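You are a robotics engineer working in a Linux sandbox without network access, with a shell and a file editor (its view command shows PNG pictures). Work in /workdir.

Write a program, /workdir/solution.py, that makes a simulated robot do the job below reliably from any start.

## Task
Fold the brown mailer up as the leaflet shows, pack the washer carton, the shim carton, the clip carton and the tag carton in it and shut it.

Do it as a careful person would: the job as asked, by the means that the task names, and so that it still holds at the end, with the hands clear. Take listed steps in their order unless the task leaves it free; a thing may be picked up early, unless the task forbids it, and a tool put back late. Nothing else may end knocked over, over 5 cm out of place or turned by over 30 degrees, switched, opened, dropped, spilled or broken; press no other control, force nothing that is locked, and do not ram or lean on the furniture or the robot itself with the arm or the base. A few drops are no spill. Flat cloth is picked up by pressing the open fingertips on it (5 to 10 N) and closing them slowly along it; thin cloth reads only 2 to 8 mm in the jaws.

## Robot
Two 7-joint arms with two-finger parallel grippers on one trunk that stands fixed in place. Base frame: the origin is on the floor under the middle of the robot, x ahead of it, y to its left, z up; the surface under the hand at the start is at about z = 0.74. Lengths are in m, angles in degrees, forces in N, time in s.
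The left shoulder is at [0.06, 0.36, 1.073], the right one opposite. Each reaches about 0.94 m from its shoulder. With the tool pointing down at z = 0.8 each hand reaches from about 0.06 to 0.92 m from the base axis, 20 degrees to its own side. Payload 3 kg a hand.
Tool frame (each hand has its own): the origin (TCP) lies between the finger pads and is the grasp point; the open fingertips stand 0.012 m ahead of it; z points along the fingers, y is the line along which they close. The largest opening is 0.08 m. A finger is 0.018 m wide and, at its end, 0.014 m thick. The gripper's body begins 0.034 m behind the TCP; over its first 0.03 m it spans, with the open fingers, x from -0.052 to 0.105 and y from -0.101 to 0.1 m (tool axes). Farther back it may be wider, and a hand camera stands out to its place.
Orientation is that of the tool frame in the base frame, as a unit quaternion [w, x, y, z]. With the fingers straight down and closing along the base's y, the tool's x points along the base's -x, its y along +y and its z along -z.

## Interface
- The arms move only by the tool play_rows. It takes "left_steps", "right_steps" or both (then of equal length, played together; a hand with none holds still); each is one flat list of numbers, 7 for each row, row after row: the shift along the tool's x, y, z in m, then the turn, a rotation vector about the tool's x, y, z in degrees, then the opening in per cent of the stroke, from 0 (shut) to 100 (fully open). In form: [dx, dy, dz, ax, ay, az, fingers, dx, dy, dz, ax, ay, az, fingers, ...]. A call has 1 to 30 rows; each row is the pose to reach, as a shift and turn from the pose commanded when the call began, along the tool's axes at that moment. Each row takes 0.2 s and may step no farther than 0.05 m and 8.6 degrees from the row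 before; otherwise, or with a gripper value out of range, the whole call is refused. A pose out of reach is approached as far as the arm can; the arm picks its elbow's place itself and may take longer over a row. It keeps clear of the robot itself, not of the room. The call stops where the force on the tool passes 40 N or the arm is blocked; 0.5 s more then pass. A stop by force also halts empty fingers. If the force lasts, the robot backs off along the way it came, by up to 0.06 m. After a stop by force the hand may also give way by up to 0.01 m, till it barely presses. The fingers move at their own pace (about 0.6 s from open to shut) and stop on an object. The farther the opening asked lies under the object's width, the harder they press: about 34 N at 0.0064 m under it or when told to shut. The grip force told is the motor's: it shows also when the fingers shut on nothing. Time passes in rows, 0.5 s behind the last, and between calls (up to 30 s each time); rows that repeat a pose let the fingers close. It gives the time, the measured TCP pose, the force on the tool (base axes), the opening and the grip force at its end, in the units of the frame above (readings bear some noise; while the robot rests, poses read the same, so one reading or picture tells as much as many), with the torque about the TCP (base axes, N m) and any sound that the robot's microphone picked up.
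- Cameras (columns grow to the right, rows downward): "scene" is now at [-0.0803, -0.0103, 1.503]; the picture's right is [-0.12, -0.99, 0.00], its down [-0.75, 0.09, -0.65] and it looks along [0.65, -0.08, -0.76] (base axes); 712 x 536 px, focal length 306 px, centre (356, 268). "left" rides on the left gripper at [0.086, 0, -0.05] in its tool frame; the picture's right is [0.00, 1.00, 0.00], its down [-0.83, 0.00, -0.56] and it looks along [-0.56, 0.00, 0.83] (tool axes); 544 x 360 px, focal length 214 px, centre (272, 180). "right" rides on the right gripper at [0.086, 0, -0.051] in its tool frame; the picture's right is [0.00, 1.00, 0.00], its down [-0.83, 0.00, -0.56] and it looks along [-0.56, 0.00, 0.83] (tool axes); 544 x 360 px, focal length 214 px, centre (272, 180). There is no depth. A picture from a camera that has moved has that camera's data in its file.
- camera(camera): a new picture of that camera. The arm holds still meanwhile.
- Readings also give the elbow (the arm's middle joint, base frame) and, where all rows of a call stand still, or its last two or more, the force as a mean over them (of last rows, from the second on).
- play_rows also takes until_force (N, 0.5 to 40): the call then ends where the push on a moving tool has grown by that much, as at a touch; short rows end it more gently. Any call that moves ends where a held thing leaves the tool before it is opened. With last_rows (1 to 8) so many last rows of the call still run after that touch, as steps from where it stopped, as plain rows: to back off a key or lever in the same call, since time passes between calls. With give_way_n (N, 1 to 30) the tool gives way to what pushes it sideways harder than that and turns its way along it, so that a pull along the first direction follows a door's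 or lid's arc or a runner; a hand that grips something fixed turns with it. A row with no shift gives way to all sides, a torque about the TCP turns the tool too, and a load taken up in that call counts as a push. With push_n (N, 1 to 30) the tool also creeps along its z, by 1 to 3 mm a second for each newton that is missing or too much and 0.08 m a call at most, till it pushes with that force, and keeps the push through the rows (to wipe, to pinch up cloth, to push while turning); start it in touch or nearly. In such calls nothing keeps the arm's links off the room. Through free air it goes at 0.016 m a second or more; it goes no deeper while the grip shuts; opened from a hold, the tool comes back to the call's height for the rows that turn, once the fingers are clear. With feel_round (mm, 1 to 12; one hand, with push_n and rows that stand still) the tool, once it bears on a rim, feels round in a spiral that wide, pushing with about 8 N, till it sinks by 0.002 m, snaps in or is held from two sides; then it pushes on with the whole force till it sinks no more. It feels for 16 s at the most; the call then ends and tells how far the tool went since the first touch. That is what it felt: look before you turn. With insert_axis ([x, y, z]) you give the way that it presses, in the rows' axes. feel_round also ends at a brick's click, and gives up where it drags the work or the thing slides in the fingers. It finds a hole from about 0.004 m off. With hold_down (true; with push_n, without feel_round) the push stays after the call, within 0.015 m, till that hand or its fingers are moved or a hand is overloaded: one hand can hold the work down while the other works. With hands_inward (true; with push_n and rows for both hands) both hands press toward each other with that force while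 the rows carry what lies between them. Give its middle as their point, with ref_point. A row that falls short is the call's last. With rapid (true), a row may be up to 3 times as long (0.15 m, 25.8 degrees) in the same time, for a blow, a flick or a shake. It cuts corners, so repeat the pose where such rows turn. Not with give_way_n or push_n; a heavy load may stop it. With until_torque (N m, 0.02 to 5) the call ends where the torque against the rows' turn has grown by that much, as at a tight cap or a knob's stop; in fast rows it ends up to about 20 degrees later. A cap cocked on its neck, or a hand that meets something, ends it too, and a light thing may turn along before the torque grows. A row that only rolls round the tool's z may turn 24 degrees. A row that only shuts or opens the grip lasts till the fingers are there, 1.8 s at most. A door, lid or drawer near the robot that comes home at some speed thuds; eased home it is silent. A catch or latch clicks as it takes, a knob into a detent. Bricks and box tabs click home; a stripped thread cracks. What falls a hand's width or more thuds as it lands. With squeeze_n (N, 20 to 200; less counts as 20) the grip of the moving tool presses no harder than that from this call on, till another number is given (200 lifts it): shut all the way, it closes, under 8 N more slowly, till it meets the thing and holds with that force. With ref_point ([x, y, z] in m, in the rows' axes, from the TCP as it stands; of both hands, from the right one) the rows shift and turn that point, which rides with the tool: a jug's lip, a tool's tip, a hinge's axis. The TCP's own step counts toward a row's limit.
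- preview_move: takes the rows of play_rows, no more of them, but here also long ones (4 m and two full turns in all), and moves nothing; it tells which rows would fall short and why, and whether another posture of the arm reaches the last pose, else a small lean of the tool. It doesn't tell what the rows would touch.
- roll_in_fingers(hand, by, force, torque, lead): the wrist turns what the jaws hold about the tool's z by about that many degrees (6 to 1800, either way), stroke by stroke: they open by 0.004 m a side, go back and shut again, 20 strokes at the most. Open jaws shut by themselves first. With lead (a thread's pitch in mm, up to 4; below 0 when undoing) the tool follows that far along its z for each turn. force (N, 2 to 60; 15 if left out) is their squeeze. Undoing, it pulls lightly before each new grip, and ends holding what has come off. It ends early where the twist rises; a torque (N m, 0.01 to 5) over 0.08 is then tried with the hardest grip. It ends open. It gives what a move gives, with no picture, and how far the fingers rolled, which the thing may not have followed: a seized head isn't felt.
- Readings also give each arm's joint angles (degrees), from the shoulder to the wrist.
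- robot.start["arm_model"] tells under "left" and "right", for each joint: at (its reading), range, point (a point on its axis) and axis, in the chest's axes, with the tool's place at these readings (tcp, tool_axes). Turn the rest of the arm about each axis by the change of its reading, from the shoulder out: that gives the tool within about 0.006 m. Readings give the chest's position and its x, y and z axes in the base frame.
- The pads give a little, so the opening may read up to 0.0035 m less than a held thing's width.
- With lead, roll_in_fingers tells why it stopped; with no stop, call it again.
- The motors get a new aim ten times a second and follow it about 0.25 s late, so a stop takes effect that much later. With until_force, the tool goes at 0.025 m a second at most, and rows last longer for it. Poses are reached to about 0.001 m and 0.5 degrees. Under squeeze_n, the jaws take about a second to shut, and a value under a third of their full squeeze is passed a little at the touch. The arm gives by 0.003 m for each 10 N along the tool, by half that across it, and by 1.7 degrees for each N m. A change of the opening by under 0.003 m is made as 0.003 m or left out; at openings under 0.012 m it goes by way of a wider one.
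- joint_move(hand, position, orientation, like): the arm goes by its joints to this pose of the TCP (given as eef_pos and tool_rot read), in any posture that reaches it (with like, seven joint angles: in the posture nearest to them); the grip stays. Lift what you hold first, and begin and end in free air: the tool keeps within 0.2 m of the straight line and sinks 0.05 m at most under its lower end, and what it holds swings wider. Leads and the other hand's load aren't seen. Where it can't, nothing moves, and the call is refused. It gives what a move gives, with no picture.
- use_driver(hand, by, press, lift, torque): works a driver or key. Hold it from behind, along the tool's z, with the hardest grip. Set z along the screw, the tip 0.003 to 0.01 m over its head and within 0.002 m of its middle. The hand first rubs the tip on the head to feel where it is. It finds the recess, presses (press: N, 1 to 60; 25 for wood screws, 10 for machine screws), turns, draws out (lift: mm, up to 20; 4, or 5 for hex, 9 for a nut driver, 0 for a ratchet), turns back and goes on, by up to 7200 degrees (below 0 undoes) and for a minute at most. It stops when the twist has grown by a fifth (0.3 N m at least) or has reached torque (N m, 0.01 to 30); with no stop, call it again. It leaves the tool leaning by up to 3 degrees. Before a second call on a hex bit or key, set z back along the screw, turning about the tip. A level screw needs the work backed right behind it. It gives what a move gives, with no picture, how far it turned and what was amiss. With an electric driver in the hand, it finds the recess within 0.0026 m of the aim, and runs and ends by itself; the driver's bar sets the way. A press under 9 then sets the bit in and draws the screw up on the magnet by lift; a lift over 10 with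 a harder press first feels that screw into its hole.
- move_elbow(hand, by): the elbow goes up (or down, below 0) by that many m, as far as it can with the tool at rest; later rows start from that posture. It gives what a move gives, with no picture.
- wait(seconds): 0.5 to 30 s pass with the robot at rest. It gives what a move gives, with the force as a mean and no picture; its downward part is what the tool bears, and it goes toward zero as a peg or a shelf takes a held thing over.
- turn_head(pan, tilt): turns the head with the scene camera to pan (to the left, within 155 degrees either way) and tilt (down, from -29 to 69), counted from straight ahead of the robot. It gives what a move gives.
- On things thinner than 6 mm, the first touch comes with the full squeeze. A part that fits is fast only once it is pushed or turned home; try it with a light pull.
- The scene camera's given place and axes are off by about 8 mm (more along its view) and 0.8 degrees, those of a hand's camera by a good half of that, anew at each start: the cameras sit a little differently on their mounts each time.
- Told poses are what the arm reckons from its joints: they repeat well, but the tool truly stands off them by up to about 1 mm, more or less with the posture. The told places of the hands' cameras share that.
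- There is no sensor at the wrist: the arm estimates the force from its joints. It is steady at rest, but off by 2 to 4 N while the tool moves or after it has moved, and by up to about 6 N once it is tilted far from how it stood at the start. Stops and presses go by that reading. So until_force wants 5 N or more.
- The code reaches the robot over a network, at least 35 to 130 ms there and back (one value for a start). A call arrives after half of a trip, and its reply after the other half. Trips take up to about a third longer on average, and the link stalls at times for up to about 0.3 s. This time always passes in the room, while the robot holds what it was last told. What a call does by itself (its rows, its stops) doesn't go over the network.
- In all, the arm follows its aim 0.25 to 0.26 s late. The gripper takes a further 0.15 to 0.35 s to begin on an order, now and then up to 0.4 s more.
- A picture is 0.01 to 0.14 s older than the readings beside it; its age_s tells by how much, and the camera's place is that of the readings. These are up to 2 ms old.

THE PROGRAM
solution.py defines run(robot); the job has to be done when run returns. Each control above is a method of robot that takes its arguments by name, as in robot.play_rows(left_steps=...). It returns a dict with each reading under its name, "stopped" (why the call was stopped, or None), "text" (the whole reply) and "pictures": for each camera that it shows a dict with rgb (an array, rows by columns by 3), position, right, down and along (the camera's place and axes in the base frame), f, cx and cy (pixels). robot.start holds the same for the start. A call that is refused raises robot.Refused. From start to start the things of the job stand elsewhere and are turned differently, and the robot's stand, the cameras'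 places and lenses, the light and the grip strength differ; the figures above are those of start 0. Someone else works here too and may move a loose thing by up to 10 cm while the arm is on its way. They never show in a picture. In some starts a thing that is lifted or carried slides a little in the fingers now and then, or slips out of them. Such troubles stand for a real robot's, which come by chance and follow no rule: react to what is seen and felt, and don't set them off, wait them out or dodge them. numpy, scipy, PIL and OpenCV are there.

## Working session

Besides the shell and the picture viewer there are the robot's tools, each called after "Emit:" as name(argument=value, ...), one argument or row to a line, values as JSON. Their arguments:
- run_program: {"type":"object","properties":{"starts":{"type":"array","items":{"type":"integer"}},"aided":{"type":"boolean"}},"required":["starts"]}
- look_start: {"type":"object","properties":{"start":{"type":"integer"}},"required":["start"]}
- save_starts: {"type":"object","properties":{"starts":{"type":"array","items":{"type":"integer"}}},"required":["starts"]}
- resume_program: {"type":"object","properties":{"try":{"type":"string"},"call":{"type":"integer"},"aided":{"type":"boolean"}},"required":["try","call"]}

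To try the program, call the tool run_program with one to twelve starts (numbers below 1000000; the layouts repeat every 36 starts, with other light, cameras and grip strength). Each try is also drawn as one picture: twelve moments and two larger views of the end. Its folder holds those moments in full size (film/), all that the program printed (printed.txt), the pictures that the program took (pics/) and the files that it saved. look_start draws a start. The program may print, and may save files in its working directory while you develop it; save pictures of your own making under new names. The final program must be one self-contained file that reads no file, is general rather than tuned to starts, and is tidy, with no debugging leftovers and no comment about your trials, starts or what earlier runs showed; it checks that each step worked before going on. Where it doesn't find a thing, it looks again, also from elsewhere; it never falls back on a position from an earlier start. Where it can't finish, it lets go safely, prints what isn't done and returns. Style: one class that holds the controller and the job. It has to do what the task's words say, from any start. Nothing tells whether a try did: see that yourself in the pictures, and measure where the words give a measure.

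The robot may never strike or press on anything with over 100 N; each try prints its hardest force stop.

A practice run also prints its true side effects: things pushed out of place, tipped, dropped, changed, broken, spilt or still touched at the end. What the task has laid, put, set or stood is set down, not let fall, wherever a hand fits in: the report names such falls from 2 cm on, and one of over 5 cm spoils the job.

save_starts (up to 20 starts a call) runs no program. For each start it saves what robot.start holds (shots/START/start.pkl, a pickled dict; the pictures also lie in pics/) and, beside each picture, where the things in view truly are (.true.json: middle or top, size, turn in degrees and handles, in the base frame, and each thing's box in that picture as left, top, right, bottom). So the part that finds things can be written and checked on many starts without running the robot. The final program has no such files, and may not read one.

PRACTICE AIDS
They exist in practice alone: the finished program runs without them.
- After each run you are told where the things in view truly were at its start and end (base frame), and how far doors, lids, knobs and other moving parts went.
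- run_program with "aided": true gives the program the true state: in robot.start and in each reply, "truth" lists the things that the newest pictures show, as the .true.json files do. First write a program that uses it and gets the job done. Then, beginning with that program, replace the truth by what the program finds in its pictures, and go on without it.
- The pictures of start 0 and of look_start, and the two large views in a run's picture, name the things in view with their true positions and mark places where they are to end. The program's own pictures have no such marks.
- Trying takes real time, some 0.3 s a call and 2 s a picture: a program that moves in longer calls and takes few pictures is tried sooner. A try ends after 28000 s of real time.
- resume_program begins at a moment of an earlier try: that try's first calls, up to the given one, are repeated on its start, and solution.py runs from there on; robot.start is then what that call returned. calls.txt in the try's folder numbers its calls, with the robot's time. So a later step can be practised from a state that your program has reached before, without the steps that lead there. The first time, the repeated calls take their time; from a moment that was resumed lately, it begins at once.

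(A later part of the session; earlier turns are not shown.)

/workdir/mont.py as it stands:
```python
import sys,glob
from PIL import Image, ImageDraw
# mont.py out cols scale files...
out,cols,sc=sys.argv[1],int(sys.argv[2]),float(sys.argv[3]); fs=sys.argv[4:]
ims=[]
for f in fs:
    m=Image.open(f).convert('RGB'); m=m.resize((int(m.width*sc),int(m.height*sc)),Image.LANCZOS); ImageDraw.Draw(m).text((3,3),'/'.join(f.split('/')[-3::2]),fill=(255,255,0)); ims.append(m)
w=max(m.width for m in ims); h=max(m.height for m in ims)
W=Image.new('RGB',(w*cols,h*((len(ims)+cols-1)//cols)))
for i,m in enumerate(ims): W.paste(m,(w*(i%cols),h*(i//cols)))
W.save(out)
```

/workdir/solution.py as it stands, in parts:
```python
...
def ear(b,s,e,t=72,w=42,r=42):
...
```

```bash
cd /workdir; for e in 20 24 25 26 27; do echo "# e$e"; cat e$e.py; done; cat runs/029_start0/log.txt | cut -c1-170 | tail -14; cat runs/036_start0/log.txt | cut -c1-150 | head -32
```

```text
# e20
def main(b):
    b.cam('scene'); b.setM(); b.show('start'); edge=.35; L=45
    b.go(left=[h1(b,-1,a) for a in (110,95,80)])
    b.o=np.array([edge+.059-L/1000,0,.74]); b.M=rot([0,0,1],-90)
    b.go(left=h1(b,-1,80),step=.015,hold=1); b.cam('scene'); b.show('slid',['left'])
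    def h(t,a=80):
        c,s=cs(t); p,R,g=h1(b,-1,a,lift=-L*s); return (p+b.M@np.array([0,L*(1-c),0])/1000,R,g)
    def w(t,*a,**k):
        c,s=cs(t); p,R,g=wing(b,t,*a,**k); return (p+b.M@np.array([0,L*(1-c),-L*s])/1000,R,g)
    t=32
    b.go(left=[h(x) for x in (10,20,t)],hold=1); b.cam('scene'); b.show('seesaw',['left']); parts(b,'lid','back wall')
    p,R,g=w(t,t,t,80,u=190)
    b.go(right=[(p+[0,-.03,.08],R,g),(p,R,g)]); b.cam('right'); b.show('before'); parts(b,'lid','back wall','right lid wing'); print(b.L(w(t,t,t,0)[0]))
    b.go(right=w(t,t,t,80),step=.02); b.cam('right'); b.show('in')
    b.go(right=w(t,t,t,0),hold=4); b.show('pinch')
    for P in ((15,40,40),(0,60,60),(0,90,85),(0,110,85),(0,128,85)):
        b.go(left=h(P[0],76),right=w(*P,0),step=.01,turn=4,hold=1); b.cam('scene'); b.show(str(P))
    b.note(b.r.wait(seconds=5)); b.show('held')
    b.go(right=wing(b,0,100,80,0),step=.01,turn=4); b.go(right=wing(b,0,80,62,0),step=.01,turn=4,hold=1); b.show('back')
    b.go(right=wing(b,0,80,62,40),hold=4); b.cam('scene'); b.show('open')
    b.go(right=wing(b,0,80,62,40,u=190),step=.02); b.cam('right'); b.cam('scene'); b.show('free')
# e24
def main(b):
    b.strict=False
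    b.cam('scene'); b.o=np.array([.44,0,.74]); b.M=rot([0,0,1],-90); b.show('start'); s=1; h='right'
    def p(u,w,t,G):
        c,sn=cs(t); R=b.F([-s*sn,0,-c],[0,-1,0])
        return b.at(np.array([s*u,0,w])+G/2*np.array([s*c,0,-sn]),R,g=G/.8)
    for w in (22,20,18,16,14,12,10):
        r=b.go(**{h:p(88,w,0,12.5)},step=.002,hold=3); b.show(f'w{w}',[h]); print('   ',b.last[h+'_gripper_width'],b.last[h+'_grasp_force'])
        if b.force(h)[2]>26: break
    b.cam(h)
    r=b.go(**{h:p(90,w,0,8.5)},step=.002,hold=3); b.show(f'G8.5',[h]); print('   ',b.last[h+'_gripper_width'],b.last[h+'_grasp_force'])
    b.go(**{h:[p(82,w,0,25)]},hold=3); b.show('open',[h])
    b.go(**{h:[p(82,100,0,25)]},hold=2); b.cam(h); b.cam('scene'); b.show('done')
# e25
def main(b):
    b.cam('scene'); b.o=np.array([.364,0,.74]); b.M=rot([0,0,1],-90); b.show('start')
    back_set(b)
    b.note(b.r.wait(seconds=5)); b.cam('scene'); b.show('later',[])
    p,R=b.cmd['right']; b.go(right=(p+[0,-.03,.06],R))
    b.go(left=h1(b,-1,90),turn=4); b.cam('scene'); b.show('h90',['left'])
    slide(b,-1,.44,0); b.cam('scene'); b.show('slid',['left'])
    ear(b,1,1); ear(b,1,-1); b.cam('scene'); b.show('end')
# e26
def main(b):
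    b.o=np.array([.443,0,.74]); b.M=rot([0,0,1],-90); b.cam('scene'); s=1; h='right'
    def p(u,w,t,G,g=None):
        c,sn=cs(t); R=b.F([-s*sn,0,-c],[0,-1,0])
        return b.at(np.array([s*u,0,w])+G/2*np.array([s*c,0,-sn]),R,g=(G if g is None else g)/.8)
    for u,w,t,G,g in ((64,24,0,37,37),(74,24,0,27,27),(82,25,0,18,0),(85,27,0,15,0),(87,29,0,13,0),(89,30,0,11,0),(89,27,0,11,0),(89,24,0,11,12),(89,19,0,11,12),(89,16,0,11,12),(89,14,0,11,12),(89,14,0,11,0)):
        b.go(**{h:p(u,w,t,G,g)},step=.004,hold=4); b.show(f'w{w} G{G}',[h]); print('   ',b.last[h+'_gripper_width'],b.last[h+'_grasp_force'])
    b.go(**{h:[p(82,18,0,25)]},hold=3); b.go(**{h:[p(82,100,0,25)]},hold=2); b.cam(h); b.cam('scene'); b.show('done')
# e27
def main(b):
    b.o=np.array([.443,0,.74]); b.M=rot([0,0,1],-90); b.cam('scene'); print(b.last['left_joint angles'])
    p,R=b.at((-210,60,170),b.F([.95,0,-.31],[0,0,1]))
    b.jm('left',p,R,like=[0,25,2,125,85,70,22]); print(b.last['left_joint angles'])
    ear(b,-1,1); print(b.last['left_joint angles']); ear(b,-1,-1); print(b.last['left_joint angles']); side_raise(b,-1); print(b.last['left_joint angles']); side_roll(b,-1); print(b.last['left_joint angles'])
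before  l:[-60.5, -60.3, 19.0] F[2.1, -1.0, 6.2] r:[178.4, 133.6, 93.2] F[0.0, 0.2, 1.6] | m [-1.0, -3.0, 10.0] -90.0 33 fw=113 bw=-1 llw=1
    [('lid', [0.0, 149.0, 106.0]), ('back wall', [0.0, 73.0, 59.0]), ('right lid wing', [110.0, 148.0, 107.0])]
[112.     136.9526  95.8256]
in  l:[-60.7, -60.5, 18.9] F[2.2, -1.7, 4.9] r:[101.1, 133.8, 93.1] F[-0.3, -0.5, 0.7] | m [-1.0, -4.0, 10.0] -90.0 33 fw=113 bw=-1 llw=1
pinch  l:[-60.6, -60.6, 19.2] F[1.7, -1.2, 5.9] r:[101.2, 133.6, 93.3] F[-0.7, -0.7, 1.5] | m [-1.0, -3.0, 10.0] -90.0 32 fw=112 bw=-2 llw=1 l=2
(15, 40, 40)  l:[-60.6, -69.0, 28.6] F[-2.6, -0.9, -0.5] r:[102.0, 134.5, 85.7] F[2.2, 4.5, 1.2] | m [-1.0, -5.0, 9.0] -90.0 21 fw=98 bw=8 llw=1 l=10
(0, 60, 60)  l:[-61.3, -71.9, 39.8] F[-2.3, -4.2, -1.7] r:[102.7, 111.8, 90.0] F[3.3, 7.2, 3.9] | m [-1.0, -6.0, 4.0] -91.0 5 fw=83 bw=44 llw=1 l=11
(0, 90, 85)  l:[-61.3, -71.7, 41.3] F[-3.4, -3.8, 4.1] r:[102.5, 64.1, 103.7] F[2.7, 7.0, 4.8] | m [-1.0, -5.0, 2.0] -91.0 1 fw=79 bw=80 llw=1 l=4
(0, 110, 85)  l:[-61.3, -71.6, 42.4] F[-3.3, -2.6, 4.3] r:[101.8, 44.1, 102.3] F[2.7, 4.9, 11.5] | m [-1.0, -5.0, 2.0] -91.0 0 fw=78 bw=99 llw=1 l=-12
(0, 128, 85)  l:[-61.4, -71.3, 42.3] F[-3.9, -2.6, 5.1] r:[102.0, 23.5, 93.8] F[4.1, -2.4, 17.9] | m [-1.0, -5.0, 2.0] -91.0 0 fw=78 bw=121 llw=1 l=-36 rlw=-2
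held  l:[-61.2, -71.1, 42.2] F[-2.1, -1.5, 5.0] r:[101.8, 23.4, 93.1] F[4.5, -1.9, 14.8] | m [-1.0, -4.0, 1.0] -91.0 0 fw=77 bw=123 l=-38 rlw=-2
back  l:[-60.6, -69.6, 41.9] F[-2.4, 0.1, 1.3] r:[101.2, 88.2, 97.6] F[1.0, 0.5, 5.8] | m [-1.0, -1.0, 2.0] -90.0 0 fw=76 bw=79 l=-17
open  l:[-60.3, -69.5, 42.0] F[-1.2, 1.2, 1.2] r:[101.5, 88.2, 97.6] F[0.1, -0.8, 0.7] | m [-1.0, -1.0, 2.0] -90.0 0 fw=76 bw=72 l=-17
free  l:[-60.2, -69.4, 42.1] F[-1.3, 0.2, 1.6] r:[179.1, 87.9, 97.4] F[-0.8, 1.4, -0.9] | m [0.0, 0.0, 2.0] -90.0 0 fw=76 bw=64 l=-17 rlw=1
start  l:[-61.7, -71.5, 42.3] F[-3.2, -2.2, 4.2] r:[102.0, 23.8, 94.0] F[3.9, -2.8, 18.5] | m [-1.0, -5.0, 2.0] -91.0 0 rlw=-2 fw=78 l=-36 llw=1 bw=12
137.5 17.6 [112.5  16.   85. ] -6.8 -54.6
139.0 16.3 [112.4  15.3  83.6] -10.2 -56.0
140.5 19.4 [112.6  14.   82.1] -13.9 -57.7
142.0 19.1 [112.5  13.4  81.2] -16.8 -58.7
143.5 18.6 [112.7  12.5  80. ] -19.8 -60.0
145.0 18.7 [112.7  11.6  78.9] -23.0 -61.2
146.5 19.1 [112.5  10.7  77.7] -26.7 -62.4
148.0 18.6 [112.6  10.   76.7] -29.8 -63.6
149.5 19.6 [112.4   9.6  75.7] -33.8 -64.6
151.0 20.0 [112.8   8.7  73.8] -40.5 -66.6
152.5 17.2 [112.6   7.6  71.7] -48.6 -68.5
154.0 14.4 [112.8   6.7  69.7] -57.3 -70.8
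157.0 14.0 [112.5   5.2  66.2] -68.2 -74.3
158 13.4 [112.5   5.1  65.8] -71.3 -74.6
held  r:[101.2, 5.0, 61.1] F[4.6, -1.0, 17.2] | m [-1.0, 1.0, 2.0] -89.0 0 rlw=1 fw=66 rbe=-74 l=-75 llw=1 bw=121
lid  r:[99.6, 32.6, 96.7] F[1.9, -2.0, 4.5] | m [-2.0, 5.0, 2.0] -88.0 0 rlw=2 fw=65 rbe=-41 l=-7 llw=1 bw=121
back  r:[99.0, 62.3, 101.3] F[0.8, -2.4, 10.0] | m [-2.0, 5.0, 2.0] -88.0 0 rlw=2 fw=65 rbe=-41 l=-22 llw=1 bw=101
free  | m [0.0, 3.0, 2.0] -89.0 0 rlw=1 fw=66 rbe=-41 llw=1 bw=94 lbe=-40
later  | m [0.0, 3.0, 2.0] -89.0 0 rlw=1 fw=66 rbe=-41 llw=1 bw=94 lbe=-40
h90  l:[-58.6, -56.8, 43.5] F[0.6, 1.3, 1.9] | m [0.0, 3.0, 2.0] -90.0 0 rlw=1 fw=89 l=-22 llw=1 bw=91 lbe=-40
slid  l:[-59.1, -57.0, 43.5] F[0.5, -0.1, 0.0] | m [0.0, 4.0, 2.0] -89.0 0 rlw=1 fw=89 l=-23 llw=1 bw=90 lbe=-40
behind  r:[125.7, 144.0, 36.2] F[0.9, 0.4, 0.4] | m [0.0, 4.0, 2.0] -89.0 1 rlw=1 fw=88 rbe=-41 l=-23 llw=1 bw=89 lbe=-40
90  r:[98.1, 46.8, 36.8] F[1.1, -0.0, 1.2] | m [-1.0, 3.0, 2.0] -89.0 1 rlw=1 fw=89 rbe=90 low=1 rwt=1 l=-23 llw=1 bw=92
in  r:[68.9, 49.5, 37.0] F[2.5, 0.8, 0.9] | m [-1.0, 3.0, 2.0] -89.0 0 rlw=1 fw=89 rbe=130 low=1 rwt=1 l=-24 llw=1 bw=86
sq  r:[69.3, 52.8, 36.2] F[1.1, 0.3, -0.4] | m [-1.0, 3.0, 2.0] -89.0 0 rlw=1 fw=89 rbe=156 low=1 rwt=1 l=-25 llw=1 bw=95
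out  r:[169.6, 46.7, 66.6] F[-1.4, 1.5, 1.0] | m [0.0, 3.0, 2.0] -89.0 1 rlw=1 fw=88 rbe=87 low=0 rwt=1 l=-25 llw=1 bw=91 lbe=-40
behind  r:[124.4, -124.3, 36.3] F[-0.7, 0.4, 1.4] | m [0.0, 3.0, 2.0] -89.0 1 rlw=1 fw=88 rbe=87 low=0 rwt=1 l=-25 llw=1 bw=90 lbe=-40
90  r:[97.3, -46.2, 36.9] F[1.0, 1.5, 2.0] | m [-1.0, 4.0, 2.0] -89.0 1 rlw=1 fw=88 rbe=87 low=0 rwt=1 l=-25 rfe=93 bw=89 lbe=-40
in  r:[69.0, -49.0, 37.0] F[0.2, 1.5, 2.2] | m [0.0, 3.0, 2.0] -90.0 1 rlw=1 fw=88 rbe=87 low=0 rwt=1 l=-25 rfe=140 bw=89 lbe=-40
sq  r:[69.0, -51.9, 36.6] F[-0.3, 1.2, 1.5] | m [0.0, 3.0, 2.0] -90.0 1 rlw=1 fw=89 rbe=87 rwt=1 l=-25 rfe=158 bw=89 lbe=-40
out  r:[168.9, -47.5, 66.8] F[-0.9, 1.0, 0.6] | m [0.0, 3.0, 2.0] -89.0 1 fw=89 rbe=87 rwt=1 l=-25 rfe=93 bw=89 lbe=-40
```

```bash
mkdir -p /workdir/src; cd /workdir/src; cat > a_head.py <<'E'
"""Folds a roll-end mailer from its flat blank, packs four cartons in it and shuts it.

Lengths are in mm and angles in degrees. The mailer's frame has its origin on the table under
the middle of the floor panel, u to the right, v toward the lid and w up. A side is +1 for the
right hand and the right half of the mailer, -1 for the left.
"""
from collections import namedtuple

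import cv2
import numpy as np
from scipy.optimize import least_squares, minimize
from scipy.spatial.transform import Rotation

Pose = namedtuple("Pose", "p R gap")

LEFT, RIGHT = -1, 1
HAND = {LEFT: "left", RIGHT: "right"}
X, Y, Z = np.eye(3)
TABLE = 740.0
STROKE = 80.0
TIP = np.array([0.0, 0.0, 12.0])
TCP = np.zeros(3)

# The mailer: half the card's thickness, half the floor's depth, wall height, lid length.
SKIN, FLOOR, WALL, LID = 1.5, 59.0, 63.0, 115.0
CARTON = np.array([62.0, 36.0, 18.0])

# Joint angles that choose the arm's posture for each kind of work; both arms read alike.
POSTURE = {
    "rest": [-3, -22, 5, 152, 2, 48, 2],
    "down": [25, 15, 4, 125, 0, 45, 28],
    "across": [35, 20, 4, 125, 0, 40, -52],
    "fork": [45, 28, 5, 142, -118, 42, 75],
    "flank": [2, 25, 2, 125, 85, 70, 22],
    "flap": [5, 32, 2, 115, 80, 68, 45],
    "wall": [35, 17, 6, 149, -6, 15, -43],
    "clamp": [23, 19, 4, 140, 88, 34, -145],
}


class Setback(Exception):
    """A step did not go as planned."""


def unit(vector):
    return np.asarray(vector, float) / np.linalg.norm(vector)


def cos_sin(angle):
    return np.cos(np.radians(angle)), np.sin(np.radians(angle))


def ray(angle):
    """The direction in the mailer's v-w plane that is raised from +v by this angle."""
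    return np.array([0.0, *cos_sin(angle)])


def turn(axis, angle):
    return Rotation.from_rotvec(np.radians(angle) * np.asarray(axis, float)).as_matrix()


def wrap(angle, period=360.0):
    return (angle + period / 2) % period - period / 2


def frame(z, x):
    """The tool axes with this z and with x as near to the given one as can be."""
    z = unit(z)
    x = unit(x - z * np.dot(x, z))
    return np.column_stack([x, np.cross(z, x), z])


def inward(side, tilt):
    """The direction that points down and, by the tilt, toward the mailer's middle from a side."""
    c, s = cos_sin(tilt)
    return np.array([-side * s, 0.0, -c])


def shifted(pose, by=TCP, gap=None):
    return Pose(pose.p + by, pose.R, pose.gap if gap is None else gap)


def on_lid(lean, u, along, inside=0.0):
    """A point given along and under the lid of the erected box, the lid at this angle from +v."""
    return np.array([u, FLOOR, WALL + SKIN]) + along * ray(lean) + inside * ray(lean + 90)

E
cat > c_motion.py <<'E'

class MailerJob:
    def __init__(self, robot):
        self.robot = robot
        self.reading = robot.start
        self.sounds = ""
        self.goal = {side: self.measured(side) for side in HAND}
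        self.origin, self.yaw = np.array([0.0, 0.0, TABLE]), -90.0
        self.fold = dict.fromkeys(PANELS, 0.0)
        self.hold = None
        self.edge = self.bench = None
        self.mount = {name: np.zeros(6) for name in ("scene", "left", "right")}
        self.tint = {}
        self.cartons = {}
        self.packed = []

    # ------------------------------------------------------------------ moving

    def measured(self, side):
        hand = HAND[side]
        w, x, y, z = self.reading[hand + "_tool_rot"]
        return Pose(1000 * np.array(self.reading[hand + "_eef_pos"]),
                    Rotation.from_quat([x, y, z, w]).as_matrix(),
                    min(STROKE, 1000 * self.reading[hand + "_gripper_width"]))

    def force(self, side):
        return np.array(self.reading[HAND[side] + "_wrist_force"])

    def take(self, reply):
        self.reading = reply
        self.sounds += str(reply.get("heard") or "")
        return reply

    def wait(self, seconds):
        self.take(self.robot.wait(seconds=seconds))

    def adopt(self, sides):
        """After a stop the robot counts its rows from where the hands stand."""
        for side in sides:
            self.goal[side] = shifted(self.measured(side), gap=self.goal[side].gap)

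    def rows(self, ways, step, twist):
        """Cuts the hands' ways into rows that bring them to their way points together."""
        rows = []
        last = {side: self.goal[side] for side in ways}
        for i in range(max(map(len, ways.values()))):
            aim = {side: way[min(i, len(way) - 1)] for side, way in ways.items()}
            spin = {side: Rotation.from_matrix(last[side].R.T @ aim[side].R).as_rotvec(degrees=True)
                    for side in ways}
            need = max(max(np.linalg.norm(aim[side].p - last[side].p) / step,
                           np.linalg.norm(spin[side]) / twist) for side in ways)
            count = max(1, int(np.ceil(need - 1e-6)))
            for part in np.arange(1, count + 1) / count:
                rows.append({side: Pose(last[side].p + part * (aim[side].p - last[side].p),
                                        last[side].R @ turn(spin[side], part), aim[side].gap)
                             for side in ways})
            last = aim
        return rows

    def move(self, ways, step=30, twist=8, dwell=0, carrying=False, **options):
        """Moves each hand through its poses. Tells whether a touch (until_force) ended the move."""
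        ways = {side: way if isinstance(way, list) else [way] for side, way in ways.items()}
        rows = self.rows(ways, step, twist)
        rows += rows[-1:] * dwell
        while rows:
            batch, rows = rows[:30], rows[30:]
            steps = {}
            for side in ways:
                p, R, _ = self.goal[side]
                steps[HAND[side] + "_steps"] = [float(value) for row in batch for value in (
                    *R.T @ (row[side].p - p) / 1000,
                    *Rotation.from_matrix(R.T @ row[side].R).as_rotvec(degrees=True),
                    np.clip(100 * row[side].gap / STROKE, 0, 100))]
            reply = self.take(self.robot.play_rows(**steps, **options))
            self.goal.update(batch[-1])
            why = str(reply["stopped"] or "")
            short = [key for key in reply if "out of reach" in key]
            if not why and not short:
                continue
            self.adopt(HAND if "limit" in why else ways)
            if "held thing" in why and not carrying:
                at = next(int(key.split()[3]) for key in reply if key.startswith("stopped in row"))
                rest = batch[at - 1:] + rows
                rows = self.rows({side: [row[side] for row in rest] for side in ways}, 50, 8.5)
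            elif "until_force" in options and why and "limit" not in why:
                return True
            else:
                raise Setback(why or f"{short[0]}: {reply[short[0]]}")
        return False

    def jaws(self, side, gap, **options):
        """Opens or shuts one hand where it stands and tells the opening reached."""
        self.move({side: shifted(self.goal[side], gap=gap)}, dwell=5, **options)
        return self.measured(side).gap

    def swing(self, side, pose, posture):
        """Takes a hand through free air to a pose, with the arm in the named posture."""
        x, y, z, w = Rotation.from_matrix(pose.R).as_quat()
        try:
            reply = self.take(self.robot.joint_move(
                hand=HAND[side], position=[float(c) for c in pose.p / 1000],
                orientation=[float(c) for c in (w, x, y, z)], like=POSTURE[posture]))
        except self.robot.Refused as refusal:
            raise Setback(f"the {HAND[side]} arm cannot swing there: {refusal}") from None
        self.adopt([side])
        if reply["stopped"]:
            raise Setback(str(reply["stopped"]))

    def rest(self, *sides):
        """Lifts the hands and parks them to the sides, out of the head camera's view."""
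        for side in sides or HAND:
            here = self.goal[side]
            parked = Pose(np.array([380.0, -side * 400.0, TABLE + 310]), frame(-Z, -X), here.gap)
            if np.linalg.norm(here.p - parked.p) < 5:
                continue
            if here.p[2] < TABLE + 230:
                self.move({side: shifted(here, (TABLE + 235 - here.p[2]) * Z)}, step=40)
            self.swing(side, parked, "rest")

    # ------------------------------------------------------------------ the mailer's frame

    @property
    def axes(self):
        return turn(Z, self.yaw)

    def local(self, point):
        return (point - self.origin) @ self.axes

    def at(self, uvw, z, x, gap, point=TIP):
        """The hand pose that puts a point of the tool at uvw, all given in the mailer's frame."""
        R = self.axes @ frame(z, x)
        return Pose(self.origin + self.axes @ np.asarray(uvw, float) - R @ point, R, gap)

E
cat > f_fold.py <<'E'
    # ------------------------------------------------------------------ bringing the blank to the edge

    def corner_grip(self, side, back, clear, height):
        """Shut fingers standing in the inner corner between a side panel and an ear."""
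        return self.at((side * (163.5 + clear), back * (69.5 + clear), height), -Z, -Y, 0)

    def slide_blank(self, origin, yaw):
        """Cages the flat blank by two opposite inner corners and slides it over the table."""
        lean = 1 if wrap(self.yaw + 90) + wrap(yaw + 90) < 0 else -1

        def both(clear, heights):
            return {side: self.corner_grip(side, side * lean, clear, heights[side]) for side in HAND}

        for side, pose in both(9, dict.fromkeys(HAND, 200)).items():
            self.swing(side, pose, "down")
        self.move(both(9, dict.fromkeys(HAND, 70)))
        self.confirm_blank()
        self.move(both(9, dict.fromkeys(HAND, 24)))
        heights = {}
        for side, pose in both(9, dict.fromkeys(HAND, -2.5)).items():
            self.move({side: pose}, step=3, dwell=2, until_force=9)
            heights[side] = self.measured(side).p[2] - TIP[2] - TABLE + 0.7
            self.move({side: self.corner_grip(side, side * lean, 9, heights[side])}, dwell=1)
            if heights[side] > 2.5:
                raise Setback("a finger landed on something beside the blank")
        self.move(both(0, heights), step=2, dwell=1)
        start, start_yaw = self.origin, self.yaw
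        ways = {side: [] for side in HAND}
        for part in np.linspace(0, 1, 13)[1:]:
            self.origin = start + part * (origin - start)
            self.yaw = start_yaw + part * wrap(yaw - start_yaw)
            for side, pose in both(0, heights).items():
                ways[side].append(pose)
        self.move(ways, step=7, twist=2.5, dwell=1)
        self.move(both(6, heights), step=3)
        self.move(both(6, dict.fromkeys(HAND, 110)))

    # ------------------------------------------------------------------ front wall

    def front_grip(self, angle, lift=0.0, gap=0.0, hold=None):
        """A hand pinching the front wall from its free edge, the wall standing at this angle."""
        side, u, d = hold or self.hold
        return self.at(np.array([u, -FLOOR, SKIN + lift]) + d * ray(180 - angle),
                       ray(-angle), side * X, gap, TCP)

    def front_fork(self, angle, slant, depth, gap, over):
        """Open jaws slanted over the free edge of the front wall, which stands at this angle."""
        edge = np.array([-60, -FLOOR, SKIN]) + WALL * ray(180 - angle) - SKIN * ray(90 - angle)
        tip = edge + (gap / 2 - over) * ray(90 - slant) + depth * ray(-slant)
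        return self.at(tip, ray(-slant), -X, gap)

    def raise_front(self):
        """Takes the overhanging front wall with the left hand and folds it up."""
        ready = self.front_fork(0, 44, -28, 45, -20)
        self.swing(LEFT, shifted(ready, 130 * Z), "fork")
        self.move({LEFT: ready})
        self.hold = (LEFT, -60.0, 54.0)
        self.move({LEFT: [self.front_fork(0, 48, 4, 45, 6), self.front_fork(0, 48, 21, 45, 4),
                          self.front_fork(3, 24, 21, 45, 3)]}, step=15, twist=5)
        self.move({LEFT: self.front_fork(10, 24, 21, 20, 3)}, step=10)
        self.move({LEFT: [self.front_fork(18, 24, 21, 10, 1), self.front_grip(24)]}, step=5, dwell=4)
        self.check_pinch(LEFT, "front wall")

    def check_pinch(self, side, what, least=1.2, most=5.0):
        if not least < self.measured(side).gap < most:
            raise Setback(f"the {what} is not in the {HAND[side]} hand")

    def turn_front(self, start, end, **options):
        angles = np.linspace(start, end, int(abs(end - start) // 12) + 2)[1:]
        self.move({self.hold[0]: [self.front_grip(angle) for angle in angles]}, twist=6, **options)
        self.fold["front"] = end

    def carry_to(self, x):
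        """Slides the mailer by its held front wall to this distance from the robot."""
        self.origin, self.yaw = np.array([x, self.bench, TABLE]), -90.0
        self.move({self.hold[0]: self.front_grip(self.fold["front"])}, step=15, twist=5, dwell=1)

    # ------------------------------------------------------------------ back wall

    def wing_grip(self, floor, back, lid, gap, u=112.0):
        """The right hand at the flat right wing; the angles are those of the panels to the table."""
        spot = np.array([u, -FLOOR, SKIN]) + 2 * FLOOR * ray(floor) + WALL * ray(back) + 42 * ray(lid)
        c, s = cos_sin(20)
        return self.at(spot, -c * X - s * ray(lid), ray(lid), gap, TCP)

    def raise_back(self):
        """Tips the blank over the table's edge to get hold of a wing, then folds the back wall by it."""
        overhang, tilt = 45.0, 32.0

        def tipped(pose, angle):
            c, s = cos_sin(angle)
            return shifted(pose, self.axes @ np.array([0, overhang * (1 - c), -overhang * s]))

        self.swing(RIGHT, shifted(self.wing_grip(tilt, tilt, tilt, 64, u=215), 110 * Z), "flap")
        self.turn_front(self.fold["front"], 80)
        self.carry_to(self.edge + FLOOR - overhang)
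        self.move({LEFT: [tipped(self.front_grip(80), angle) for angle in (10, 20, tilt)],
                   RIGHT: tipped(self.wing_grip(tilt, tilt, tilt, 64, u=190), tilt)}, dwell=1)
        self.move({RIGHT: tipped(self.wing_grip(tilt, tilt, tilt, 64), tilt)}, step=20)
        self.jaws(RIGHT, 0)
        self.check_pinch(RIGHT, "lid wing")
        stages = ((15, 40, 40), (0, 60, 60), (0, 90, 85), (0, 110, 85), (0, 128, 85))
        self.move({LEFT: [tipped(self.front_grip(76), stage[0]) for stage in stages],
                   RIGHT: [tipped(self.wing_grip(*stage, 0), stage[0]) for stage in stages]},
                  step=8, twist=4)
        self.fold["front"] = 76
        self.crease_back(160)

    def crease_back(self, depth):
        """Presses the back wall far over by the held wing, so that it springs back to upright."""
        self.move({LEFT: self.front_grip(66), RIGHT: self.wing_grip(0, 136, 85, 0)}, step=4, twist=4)
        self.fold["front"] = 66
        asked = 136.0
        for _ in range(40):
            _, v, w = self.local(self.measured(RIGHT).p) - 42 * ray(85)
            if np.degrees(np.arctan2(w - SKIN, v - FLOOR)) >= depth:
                break
            push = self.force(RIGHT)[2]
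            if push < 24:
                asked = min(depth + 10, asked + (3 if push < 16 else 1.5))
            self.move({RIGHT: self.wing_grip(0, asked, 85, 0)}, step=2, dwell=2)
        self.wait(6)
        self.move({RIGHT: [self.wing_grip(0, *angles, 0) for angles in ((135, 88), (115, 100), (104, 106))]},
                  step=10, twist=4, dwell=15)
        self.move({RIGHT: self.wing_grip(0, 93, 80, 0)}, step=10, twist=4, dwell=1)
        self.jaws(RIGHT, 48)
        self.move({RIGHT: self.wing_grip(0, 93, 80, 48, u=220)}, step=20)
        self.fold.update({"back": 90.0, "lid": -24.0, "back ear+": -40.0, "back ear-": -40.0})

    # ------------------------------------------------------------------ ears and side walls

    def flank(self, side, u, v, w, gap):
        """A hand reaching in from one side, nearly level, its jaws closing along v."""
        return self.at((side * u, v, w), inward(side, 72), Z, gap)

    def fold_ear(self, side, end):
        """Sweeps an ear in and squeezes it against its wall; end is +1 at the back, -1 in front."""
        def pose(u, inner, gap, w=40):
            return self.flank(side, u, end * (inner + gap / 2), w, gap)

        behind = 119 if end > 0 else 99
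        self.move({side: [pose(180, behind, 50, 80), pose(165, behind, 50), pose(126, behind, 50)]})
        sweep = []
        for angle in (-30, 0, 25, 45, 60, 75, 90):
            c, s = cos_sin(angle)
            inner = FLOOR - 42 * s + SKIN * c + 14
            gap = 50 if angle < 50 else max(62 - inner + (90 - angle) / 3, 20)
            sweep.append(pose(95 + 42 * c + SKIN * s + 2 * (angle > 0), inner, gap))
        self.move({side: sweep}, step=10)
        self.move({side: [pose(97, 31, 37), pose(70, 31, 37)]}, step=8, dwell=1)
        self.move({side: pose(70, 44, 17)}, step=3, dwell=3)
        self.wait(5)
        self.move({side: [pose(70, 31, 32), pose(125, 31, 32), pose(170, 31, 32, 70)]}, step=12)
        self.fold[part("back ear" if end > 0 else "front ear", side)] = 90.0

    def raise_side(self, side):
        """Lifts the mailer a little, hooks a finger under the side panel and bends it upright."""
        def hook(u, v, w):
            return self.at((side * u, v, w), inward(side, 50), Z, 60, np.array([9, 0, 12]))

        def arc(angle):
            c, s = cos_sin(angle)
            return hook(98 + 115 * c, -81 + angle / 6, 115 * s)

        self.move({-side: self.front_grip(90, lift=30), side: hook(255, -81, 60)}, step=20)
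        self.move({side: [hook(245, -81, 17), hook(213, -81, 17)]}, step=15)
        self.move({-side: [self.front_grip(90, lift) for lift in (20, 0, 0)],
                   side: [arc(angle) for angle in (15, 25, 35)]}, step=10)
        self.move({side: [arc(angle) for angle in (45, 55, 65, 75, 82, 88)]}, step=12, dwell=8)
        self.move({side: [arc(75), arc(60), hook(230, -67, 110)]})

    def roll_side(self, side):
        """Rolls the side panel over the ears and down inside until its tabs click into the floor."""
        def outer_finger(u, w, tilt, gap):
            return self.at((side * u, 0, w), inward(side, tilt), -Y, gap,
                           TIP - side * gap / 2 * frame(inward(side, tilt), -Y)[0, 1] * 0 * Y)

        def pose(u, w, tilt, gap):
            c, s = cos_sin(tilt)
            return self.at((side * (u + gap / 2 * c), 0, w - gap / 2 * s), inward(side, tilt), -Y, gap)

        def astride(w, gap, u=94.5):
            return self.at((side * u, 0, w), -Z, -Y, gap)

        self.move({side: [pose(235, 110, 20, 55), pose(215, 75, 20, 55)]})
        arc = [(112 + 112 * c, 112 * s) for c, s in map(cos_sin, (45, 60, 75, 90))]
        self.move({side: [pose(u, w, 20, 55) for u, w in arc]}, step=15)
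        self.move({side: [pose(u, w, 20, 55) for u, w in ((92, 108), (72, 98), (57, 84), (49, 70))]}, step=12)
        self.sounds = ""
        self.move({side: [pose(55, 52, 10, 46), pose(62, 38, 3, 39), pose(64, 24, 0, 37), pose(74, 24, 0, 27)]},
                  step=6, dwell=2)
        self.move({side: astride(25, 0, 93)}, step=4, dwell=6)
        self.note("roll shut", side)
        self.move({side: astride(25, 12)}, dwell=3)
        self.move({side: astride(13, 12)}, step=2, dwell=3)
        self.note("roll press", side)
        self.move({side: astride(24, 25)}, dwell=3)
        self.move({side: astride(110, 25)})
        self.fold.update({part(name, side): 90.0 for name in ("side", "rim", "lining")})

    def hand_over(self):
        """Passes the front wall from the left hand to the right."""
        new = (RIGHT, self.hold[1] + 128, 54.0)
        self.swing(RIGHT, self.front_grip(90, gap=32, hold=(RIGHT, 150, 190)), "wall")
        self.move({RIGHT: [self.front_grip(90, gap=32, hold=(RIGHT, new[1], 110)),
                           self.front_grip(90, gap=32, hold=new)]}, step=20)
        self.jaws(RIGHT, 0)
        self.check_pinch(RIGHT, "front wall")
        self.let_go_front()
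        self.hold = new

    def let_go_front(self):
        side, u, _ = self.hold
        self.jaws(side, 10)
        self.jaws(side, 28)
        self.move({side: [self.front_grip(90, gap=28, hold=(side, u, 110)),
                          self.front_grip(90, gap=28, hold=(side, side * 170, 190))]}, step=25)
        self.hold = None

E
cat > b_model.py <<'E'

def part(name, side):
    return name + ("+" if side > 0 else "-")

PANELS = {}
E
python3 - <<'E'
import re
s=open('/workdir/src/f_fold.py').read()
a=s.index("        def outer_finger"); b=s.index("        def pose(u, w, tilt, gap)")
open('/workdir/src/f_fold.py','w').write(s[:a]+s[b:])
E
cat > z_dev.py <<'E'

import builtins, pickle
def log(*a):
    with open('log.txt','a') as f: builtins.print(*a,file=f)
def print(*a): log(*a)
def short(k): return ''.join(w[0] for w in k.split())
class Dev(MailerJob):
    def __init__(s,robot):
        s.T={}; s.data=[]; s.tag=''; super().__init__(robot); s.truth(robot.start)
    def truth(s,r):
        tr=r.get('truth') or []
        if isinstance(tr,dict): tr=tr.get('things',[])
        s.fresh={t['name'].replace('brown mailer ',''):t for t in tr} or getattr(s,'fresh',{}); s.T.update(s.fresh)
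    def take(s,r):
        ex={k:v for k,v in r.items() if not (k.startswith(('left_','right_','chest','head')) or 'allow a turn' in k or k in ('t','text','stopped','truth','pictures','arm_model','taken','stops so far'))}
        if ex: log('   note %.0f:'%r['t'],str(ex).replace('out of reach, approached as far as the arm can','OOR')[:170])
        s.truth(r); return super().take(r)
    def snap(s,cam,tag=''):
        r=s.robot.camera(camera=cam); s.truth(r); p=dict(r['pictures'][cam]); rgb=p.pop('rgb')
        s.data.append(dict(cam=cam,tag=tag,pic=p,png=cv2.imencode('.png',rgb)[1],truth=dict(s.T),fresh=list(s.fresh),fold=dict(s.fold),origin=s.origin.copy(),yaw=s.yaw,mount=s.mount[cam].copy()))
        return r['pictures'][cam]
    def save(s): pickle.dump(s.data,open('data.pkl','wb'))
    def true_pose(s):
        m=s.T['brown mailer']; return np.array([m['centre'][0]*1000,m['centre'][1]*1000,TABLE]),m['yaw']
    def note(s,tag,*sides):
        o=''
        for h in sides:
            p=s.measured(h); o+=f" {HAND[h][0]}:{np.round(s.local(p.p+p.R@TIP),1).tolist()} g{p.gap:.1f} F{np.round(s.force(h)@s.axes).astype(int).tolist()}"
        m=s.T.get('brown mailer')
        if m:
            a=' '.join(f"{short(k)}={v['now']:.0f}" for k,v in sorted(s.fresh.items()) if 'now' in v and abs(v['now'])>1.5)
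            o+=f" | m{np.round(s.local(np.array(m['centre'])*1000)).astype(int).tolist()} {wrap(m['yaw']-s.yaw):.0f} t{m['tilt']} {a}"
        log(f"{s.reading['t']:.0f} {tag}{o}")
    def joints(s,h): log('    j',HAND[h],np.round(s.reading[HAND[h]+'_joint angles']).astype(int).tolist())
def run(robot):
    j=Dev(robot)
    try: main(j)
    except Setback as e: log('SETBACK',e); j.snap('scene','fail'); j.note('fail',LEFT,RIGHT); j.joints(LEFT); j.joints(RIGHT)
    finally: j.save()
E
cat > x1.py <<'E'
def eye_pose(eye,z,x):
    R=frame(z,x); return Pose(np.array(eye,float)-R@np.array([86,0,-50.]),R,80)
Dev.confirm_blank=lambda s:(s.snap('left','cage'),s.snap('right','cage'))
def main(j):
    j.rest(); j.take(j.robot.turn_head(pan=0,tilt=52)); j.move({h:shifted(j.goal[h],gap=80) for h in HAND},dwell=3); j.snap('scene','survey')
    j.origin,j.yaw=j.true_pose(); m=j.origin+j.axes@[0,85,0]
    for s in HAND:
        j.swing(s,eye_pose(m+[-210,-s*40,290],-Z,-X),'down'); j.snap(HAND[s],'A')
        j.swing(s,eye_pose(m+[-30,-s*220,290],-Z,-s*Y),'across'); j.snap(HAND[s],'B')
        n=j.T.get('knurled nut'); j.edge=round((n['centre'][0]-.138)*1000) if n else 400
        j.swing(s,eye_pose([j.edge+80,m[1]-s*60,TABLE+300],[-.56,0,-.83],-X),'down'); j.snap(HAND[s],'C'); j.rest(s)
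    n=j.T['knurled nut']['centre']; j.edge=round((n[0]-.138)*1000); j.bench=max(0,n[1]*1000+410); log(j.edge,j.bench,j.origin,j.yaw)
    j.slide_blank(np.array([j.edge+90,j.bench,TABLE]),-90); j.snap('left','slid'); j.snap('right','slid'); j.note('slid',LEFT,RIGHT)
    j.rest()
    j.swing(RIGHT,eye_pose(j.origin+[0,-260,200],inward(1,20)[[1,0,2]]*[1,-1,1],-Y),'across')
    j.raise_front(); j.snap('right','front24'); j.note('pinch',LEFT); j.joints(LEFT)
    j.turn_front(24,126); j.wait(8); j.snap('right','front126'); j.note('over',LEFT); j.turn_front(126,80); j.jaws(LEFT,50); j.wait(2); j.snap('right','frontrest'); j.note('rest',LEFT)
E
cat > ../mk.sh <<'E'
cd /workdir/src; cat [a-w]_*.py z_dev.py $1.py > ../solution.py; python3 -c "import ast;ast.parse(open('/workdir/solution.py').read())"
E
cat > ../lg.sh <<'E'
# lg.sh [width] [n runs]
for D in $(ls -d /workdir/runs/* | tail -${2:-1}); do echo "== $(basename $D) $(tail -1 $D/calls.txt)"; cat $D/log.txt 2>/dev/null | cut -c1-${1:-220}; tail -5 $D/printed.txt; done
E
sh ../mk.sh x1
```

```text
(no output)
```

Emit:
run_program(
  starts=[1,12],
  aided=true,
)

```text
start 1: the program ran to its end; ended at 96 s after 55 calls; force stops 0; side effects: none; picture: runs/050_start1/film.png
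truly, at the start (base frame, m): brown mailer middle [0.471, -0.068, 0.741], turned -81.0 degrees; washer carton middle [0.541, 0.259, 0.749], turned -9.0 degrees; brown mailer inside top [0.475, -0.067, 0.743], turned -81.0 degrees; shim carton middle [0.729, 0.132, 0.749], turned 34.0 degrees; clip carton middle [0.507, -0.363, 0.749], turned 49.0 degrees; tag carton middle [0.604, -0.283, 0.749], turned 141.0 degrees; brown mailer right inner wall middle [0.503, -0.264, 0.741], turned to 0.0 degrees (shut 90.0, open 0.0); brown mailer right wall top middle [0.497, -0.23, 0.741], turned to 0.0 degrees (shut 90.0, open 0.0); brown mailer right outer wall middle [0.492, -0.196, 0.741], turned to -0.0 degrees (shut 90.0, open 0.0); knurled nut middle [0.488, -0.465, 0.749], turned -90.0 degrees; brown mailer right back ear middle [0.579, -0.173, 0.741], turned to 0.0 degrees (shut 90.0, open 0.0); brown mailer right front ear middle [0.402, -0.201, 0.741], turned to -0.0 degrees (shut 90.0, open 0.0); brown mailer left inner wall middle [0.44, 0.129, 0.741], turned to 0.0 degrees (shut 90.0, open 0.0); clamp strap middle [0.563, -0.5, 0.746], turned -90.0 degrees; heel block middle [0.648, -0.47, 0.75], turned -90.0 degrees; brown mailer left wall top middle [0.446, 0.095, 0.741], turned to 0.0 degrees (shut 90.0, open 0.0)
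truly, at the end (base frame, m): brown mailer middle [0.444, 0.0, 0.742], turned -90.0 degrees; washer carton middle [0.541, 0.259, 0.749], turned -9.0 degrees; brown mailer inside top [0.448, 0.0, 0.743], turned -90.0 degrees; shim carton middle [0.729, 0.132, 0.749], turned 34.0 degrees; clip carton middle [0.507, -0.363, 0.749], turned 49.0 degrees; brown mailer front wall middle [0.376, 0.0, 0.771], turned to 73.6 degrees (shut 90.0, open 0.0); brown mailer left front ear middle [0.375, 0.121, 0.77], turned to 0.0 degrees (shut 90.0, open 0.0); brown mailer left outer wall middle [0.443, 0.13, 0.742], turned to 0.3 degrees (shut 90.0, open 0.0); brown mailer left wall top middle [0.443, 0.165, 0.742], turned to -0.0 degrees (shut 90.0, open 0.0); brown mailer left inner wall middle [0.442, 0.199, 0.742], turned to -0.0 degrees (shut 90.0, open 0.0); brown mailer right front ear middle [0.377, -0.122, 0.77], turned to 0.3 degrees (shut 90.0, open 0.0); brown mailer left back ear middle [0.532, 0.122, 0.742], turned to 0.1 degrees (shut 90.0, open 0.0); brown mailer back wall middle [0.534, 0.001, 0.742], turned to -0.0 degrees (shut 90.0, open 0.0); brown mailer right wall top middle [0.445, -0.165, 0.742], turned to -0.0 degrees (shut 90.0, open 0.0); brown mailer right outer wall middle [0.445, -0.13, 0.742], turned to 0.0 degrees (shut 90.0, open 0.0); brown mailer right inner wall middle [0.445, -0.199, 0.742], turned to -0.0 degrees (shut 90.0, open 0.0)
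truly, parts that move: brown mailer right inner wall turns from 90 (shut) to 0 (open) degrees: 0 at the start, 0 to 0 on the way, -0 at the end; brown mailer right wall top turns from 90 (shut) to 0 (open) degrees: 0 at the start, 0 to 0 on the way, -0 at the end; brown mailer right outer wall turns from 90 (shut) to 0 (open) degrees: -0 at the start, -0 to -0 on the way, 0 at the end; brown mailer right back ear turns from 90 (shut) to 0 (open) degrees: 0 at the start, 0 to 0.1 on the way, 0.1 at the end; brown mailer right front ear turns from 90 (shut) to 0 (open) degrees: -0 at the start, -0 to 0.4 on the way, 0.3 at the end; brown mailer left inner wall turns from 90 (shut) to 0 (open) degrees: 0 at the start, 0 to 0 on the way, -0 at the end; brown mailer left wall top turns from 90 (shut) to 0 (open) degrees: 0 at the start, 0 to 0 on the way, -0 at the end; brown mailer right lid wing turns from 90 (shut) to 0 (open) degrees: 0 at the start, 0 to 0.1 on the way, 0.1 at the end

start 12: the program ran to its end; ended at 105 s after 56 calls; force stops 0; side effects: none; picture: runs/050_start12/film.png
truly, at the start (base frame, m): brown mailer middle [0.6, 0.134, 0.741], turned -138.0 degrees; washer carton middle [0.493, 0.353, 0.749], turned -142.0 degrees; brown mailer inside top [0.603, 0.131, 0.743], turned -138.0 degrees; shim carton middle [0.636, 0.397, 0.749], turned -179.0 degrees; clip carton middle [0.782, -0.192, 0.749], turned -172.0 degrees; tag carton middle [0.65, -0.228, 0.749], turned 39.0 degrees; brown mailer left front ear middle [0.63, 0.281, 0.741], turned to -0.0 degrees (shut 90.0, open 0.0); brown mailer right back ear middle [0.57, -0.014, 0.741], turned to 0.0 degrees (shut 90.0, open 0.0); brown mailer right lid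 wing middle [0.639, -0.074, 0.741], turned to 0.0 degrees (shut 90.0, open 0.0); brown mailer right inner wall middle [0.452, 0.0, 0.741], turned to 0.0 degrees (shut 90.0, open 0.0); brown mailer front wall middle [0.54, 0.201, 0.741], turned to 0.0 degrees (shut 90.0, open 0.0); brown mailer right wall top middle [0.478, 0.023, 0.741], turned to 0.0 degrees (shut 90.0, open 0.0); brown mailer right outer wall middle [0.504, 0.046, 0.741], turned to -0.0 degrees (shut 90.0, open 0.0); brown mailer left outer wall middle [0.697, 0.221, 0.741], turned to -0.0 degrees (shut 90.0, open 0.0); brown mailer left wall top middle [0.723, 0.244, 0.741], turned to 0.0 degrees (shut 90.0, open 0.0); knurled nut middle [0.538, -0.315, 0.749], turned -90.0 degrees
truly, at the end (base frame, m): brown mailer middle [0.492, 0.096, 0.741], turned -90.0 degrees; washer carton middle [0.486, 0.36, 0.749], turned -154.0 degrees; brown mailer inside top [0.496, 0.096, 0.743], turned -90.0 degrees; shim carton middle [0.636, 0.397, 0.749], turned -179.0 degrees; clip carton middle [0.782, -0.192, 0.749], turned -172.0 degrees; tag carton middle [0.65, -0.228, 0.749], turned 39.0 degrees; brown mailer front wall middle [0.424, 0.096, 0.772], turned to 73.9 degrees (shut 90.0, open 0.0); brown mailer left front ear middle [0.424, 0.217, 0.771], turned to 0.7 degrees (shut 90.0, open 0.0); brown mailer left outer wall middle [0.492, 0.226, 0.742], turned to 0.0 degrees (shut 90.0, open 0.0); brown mailer left wall top middle [0.491, 0.261, 0.742], turned to -0.0 degrees (shut 90.0, open 0.0); brown mailer left inner wall middle [0.491, 0.295, 0.742], turned to -0.0 degrees (shut 90.0, open 0.0); brown mailer right front ear middle [0.425, -0.025, 0.77], turned to 0.0 degrees (shut 90.0, open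 0.0); brown mailer left back ear middle [0.581, 0.217, 0.742], turned to 0.1 degrees (shut 90.0, open 0.0); brown mailer back wall middle [0.582, 0.096, 0.741], turned to -0.0 degrees (shut 90.0, open 0.0); brown mailer right wall top middle [0.492, -0.069, 0.742], turned to -0.0 degrees (shut 90.0, open 0.0); brown mailer right outer wall middle [0.492, -0.034, 0.742], turned to 0.0 degrees (shut 90.0, open 0.0)
truly, parts that move: brown mailer left front ear turns from 90 (shut) to 0 (open) degrees: -0 at the start, -0 to 1 on the way, 0.7 at the end; brown mailer right back ear turns from 90 (shut) to 0 (open) degrees: 0 at the start, 0 to 0.4 on the way, 0 at the end; brown mailer right lid wing turns from 90 (shut) to 0 (open) degrees: 0 at the start, 0 to 0 on the way, 0 at the end; brown mailer right inner wall turns from 90 (shut) to 0 (open) degrees: 0 at the start, 0 to 0 on the way, -0 at the end; brown mailer front wall turns from 90 (shut) to 0 (open) degrees: 0 at the start, 0 to 126 on the way, 73.9 at the end; brown mailer right wall top turns from 90 (shut) to 0 (open) degrees: 0 at the start, 0 to 0 on the way, -0 at the end; brown mailer right outer wall turns from 90 (shut) to 0 (open) degrees: -0 at the start, -0 to 0.1 on the way, 0 at the end; brown mailer left outer wall turns from 90 (shut) to 0 (open) degrees: -0 at the start, -0 to 0.3 on the way, 0 at the end
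```

```bash
cd /workdir; sh lg.sh 220 2
```

```text
== 050_start1 55 96.2 s camera
350 0 [471. -68. 740.] -81.0
   note 41: {'stopped in row 10 (left hand)': "the force on the tool changed by as much as was asked; the commanded pose now lies on the row's line, as far along as the tool got"}
56 slid l:[-169.8, 75.4, 109.9] g0.0 F[1, 2, -1] r:[169.6, -75.3, 110.4] g0.0 F[2, -1, -2] | m[1, 0, 2] 0 t0 
76 pinch l:[-60.0, -96.6, 19.5] g2.7 F[0, 3, 0] | m[1, 5, 3] 0 t1 fw=18
    j left [66, 29, 2, 149, -111, 68, 88]
88 over l:[-60.3, -30.8, 38.8] g2.6 F[-1, 3, 9] | m[0, 1, 1] 0 t0 fw=126
96 rest l:[-59.5, -64.3, 47.0] g50.4 F[0, 1, 1] | m[0, 4, 2] 0 t0 fw=74
== 050_start12 56 105.4 s camera
400 95.0 [600. 134. 740.] -138.0
65 slid l:[-168.6, -75.2, 110.2] g0.0 F[-1, -1, 0] r:[170.0, 74.9, 109.6] g0.0 F[1, 1, 1] | m[1, 2, 2] -1 t0 
84 pinch l:[-61.1, -98.1, 19.4] g3.4 F[-1, 0, 2] | m[1, 8, 4] -1 t3 fw=14
    j left [36, 28, 13, 158, -132, 74, 90]
97 over l:[-60.9, -31.2, 40.1] g2.8 F[-3, 4, 13] | m[-1, 0, 1] 0 t0 fw=126
105 rest l:[-59.9, -66.7, 48.3] g49.8 F[0, -1, 0] | m[-1, 2, 1] 0 t0 fw=74
```

```bash
cd /workdir; ls runs/050_start12/pics/*.png | tr '\n' ' '; python3 mont.py m2.png 4 0.85 $(ls runs/050_start12/pics/*.png | tail -14 | head -12)
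```

```text
runs/050_start12/pics/000_left.png runs/050_start12/pics/000_right.png runs/050_start12/pics/000_scene.png runs/050_start12/pics/006_scene.png runs/050_start12/pics/008_left.png runs/050_start12/pics/011_left.png runs/050_start12/pics/013_left.png runs/050_start12/pics/018_right.png runs/050_start12/pics/021_right.png runs/050_start12/pics/023_right.png runs/050_start12/pics/031_left.png runs/050_start12/pics/032_right.png runs/050_start12/pics/047_left.png runs/050_start12/pics/048_right.png runs/050_start12/pics/062_right.png runs/050_start12/pics/067_right.png runs/050_start12/pics/072_right.png 
```

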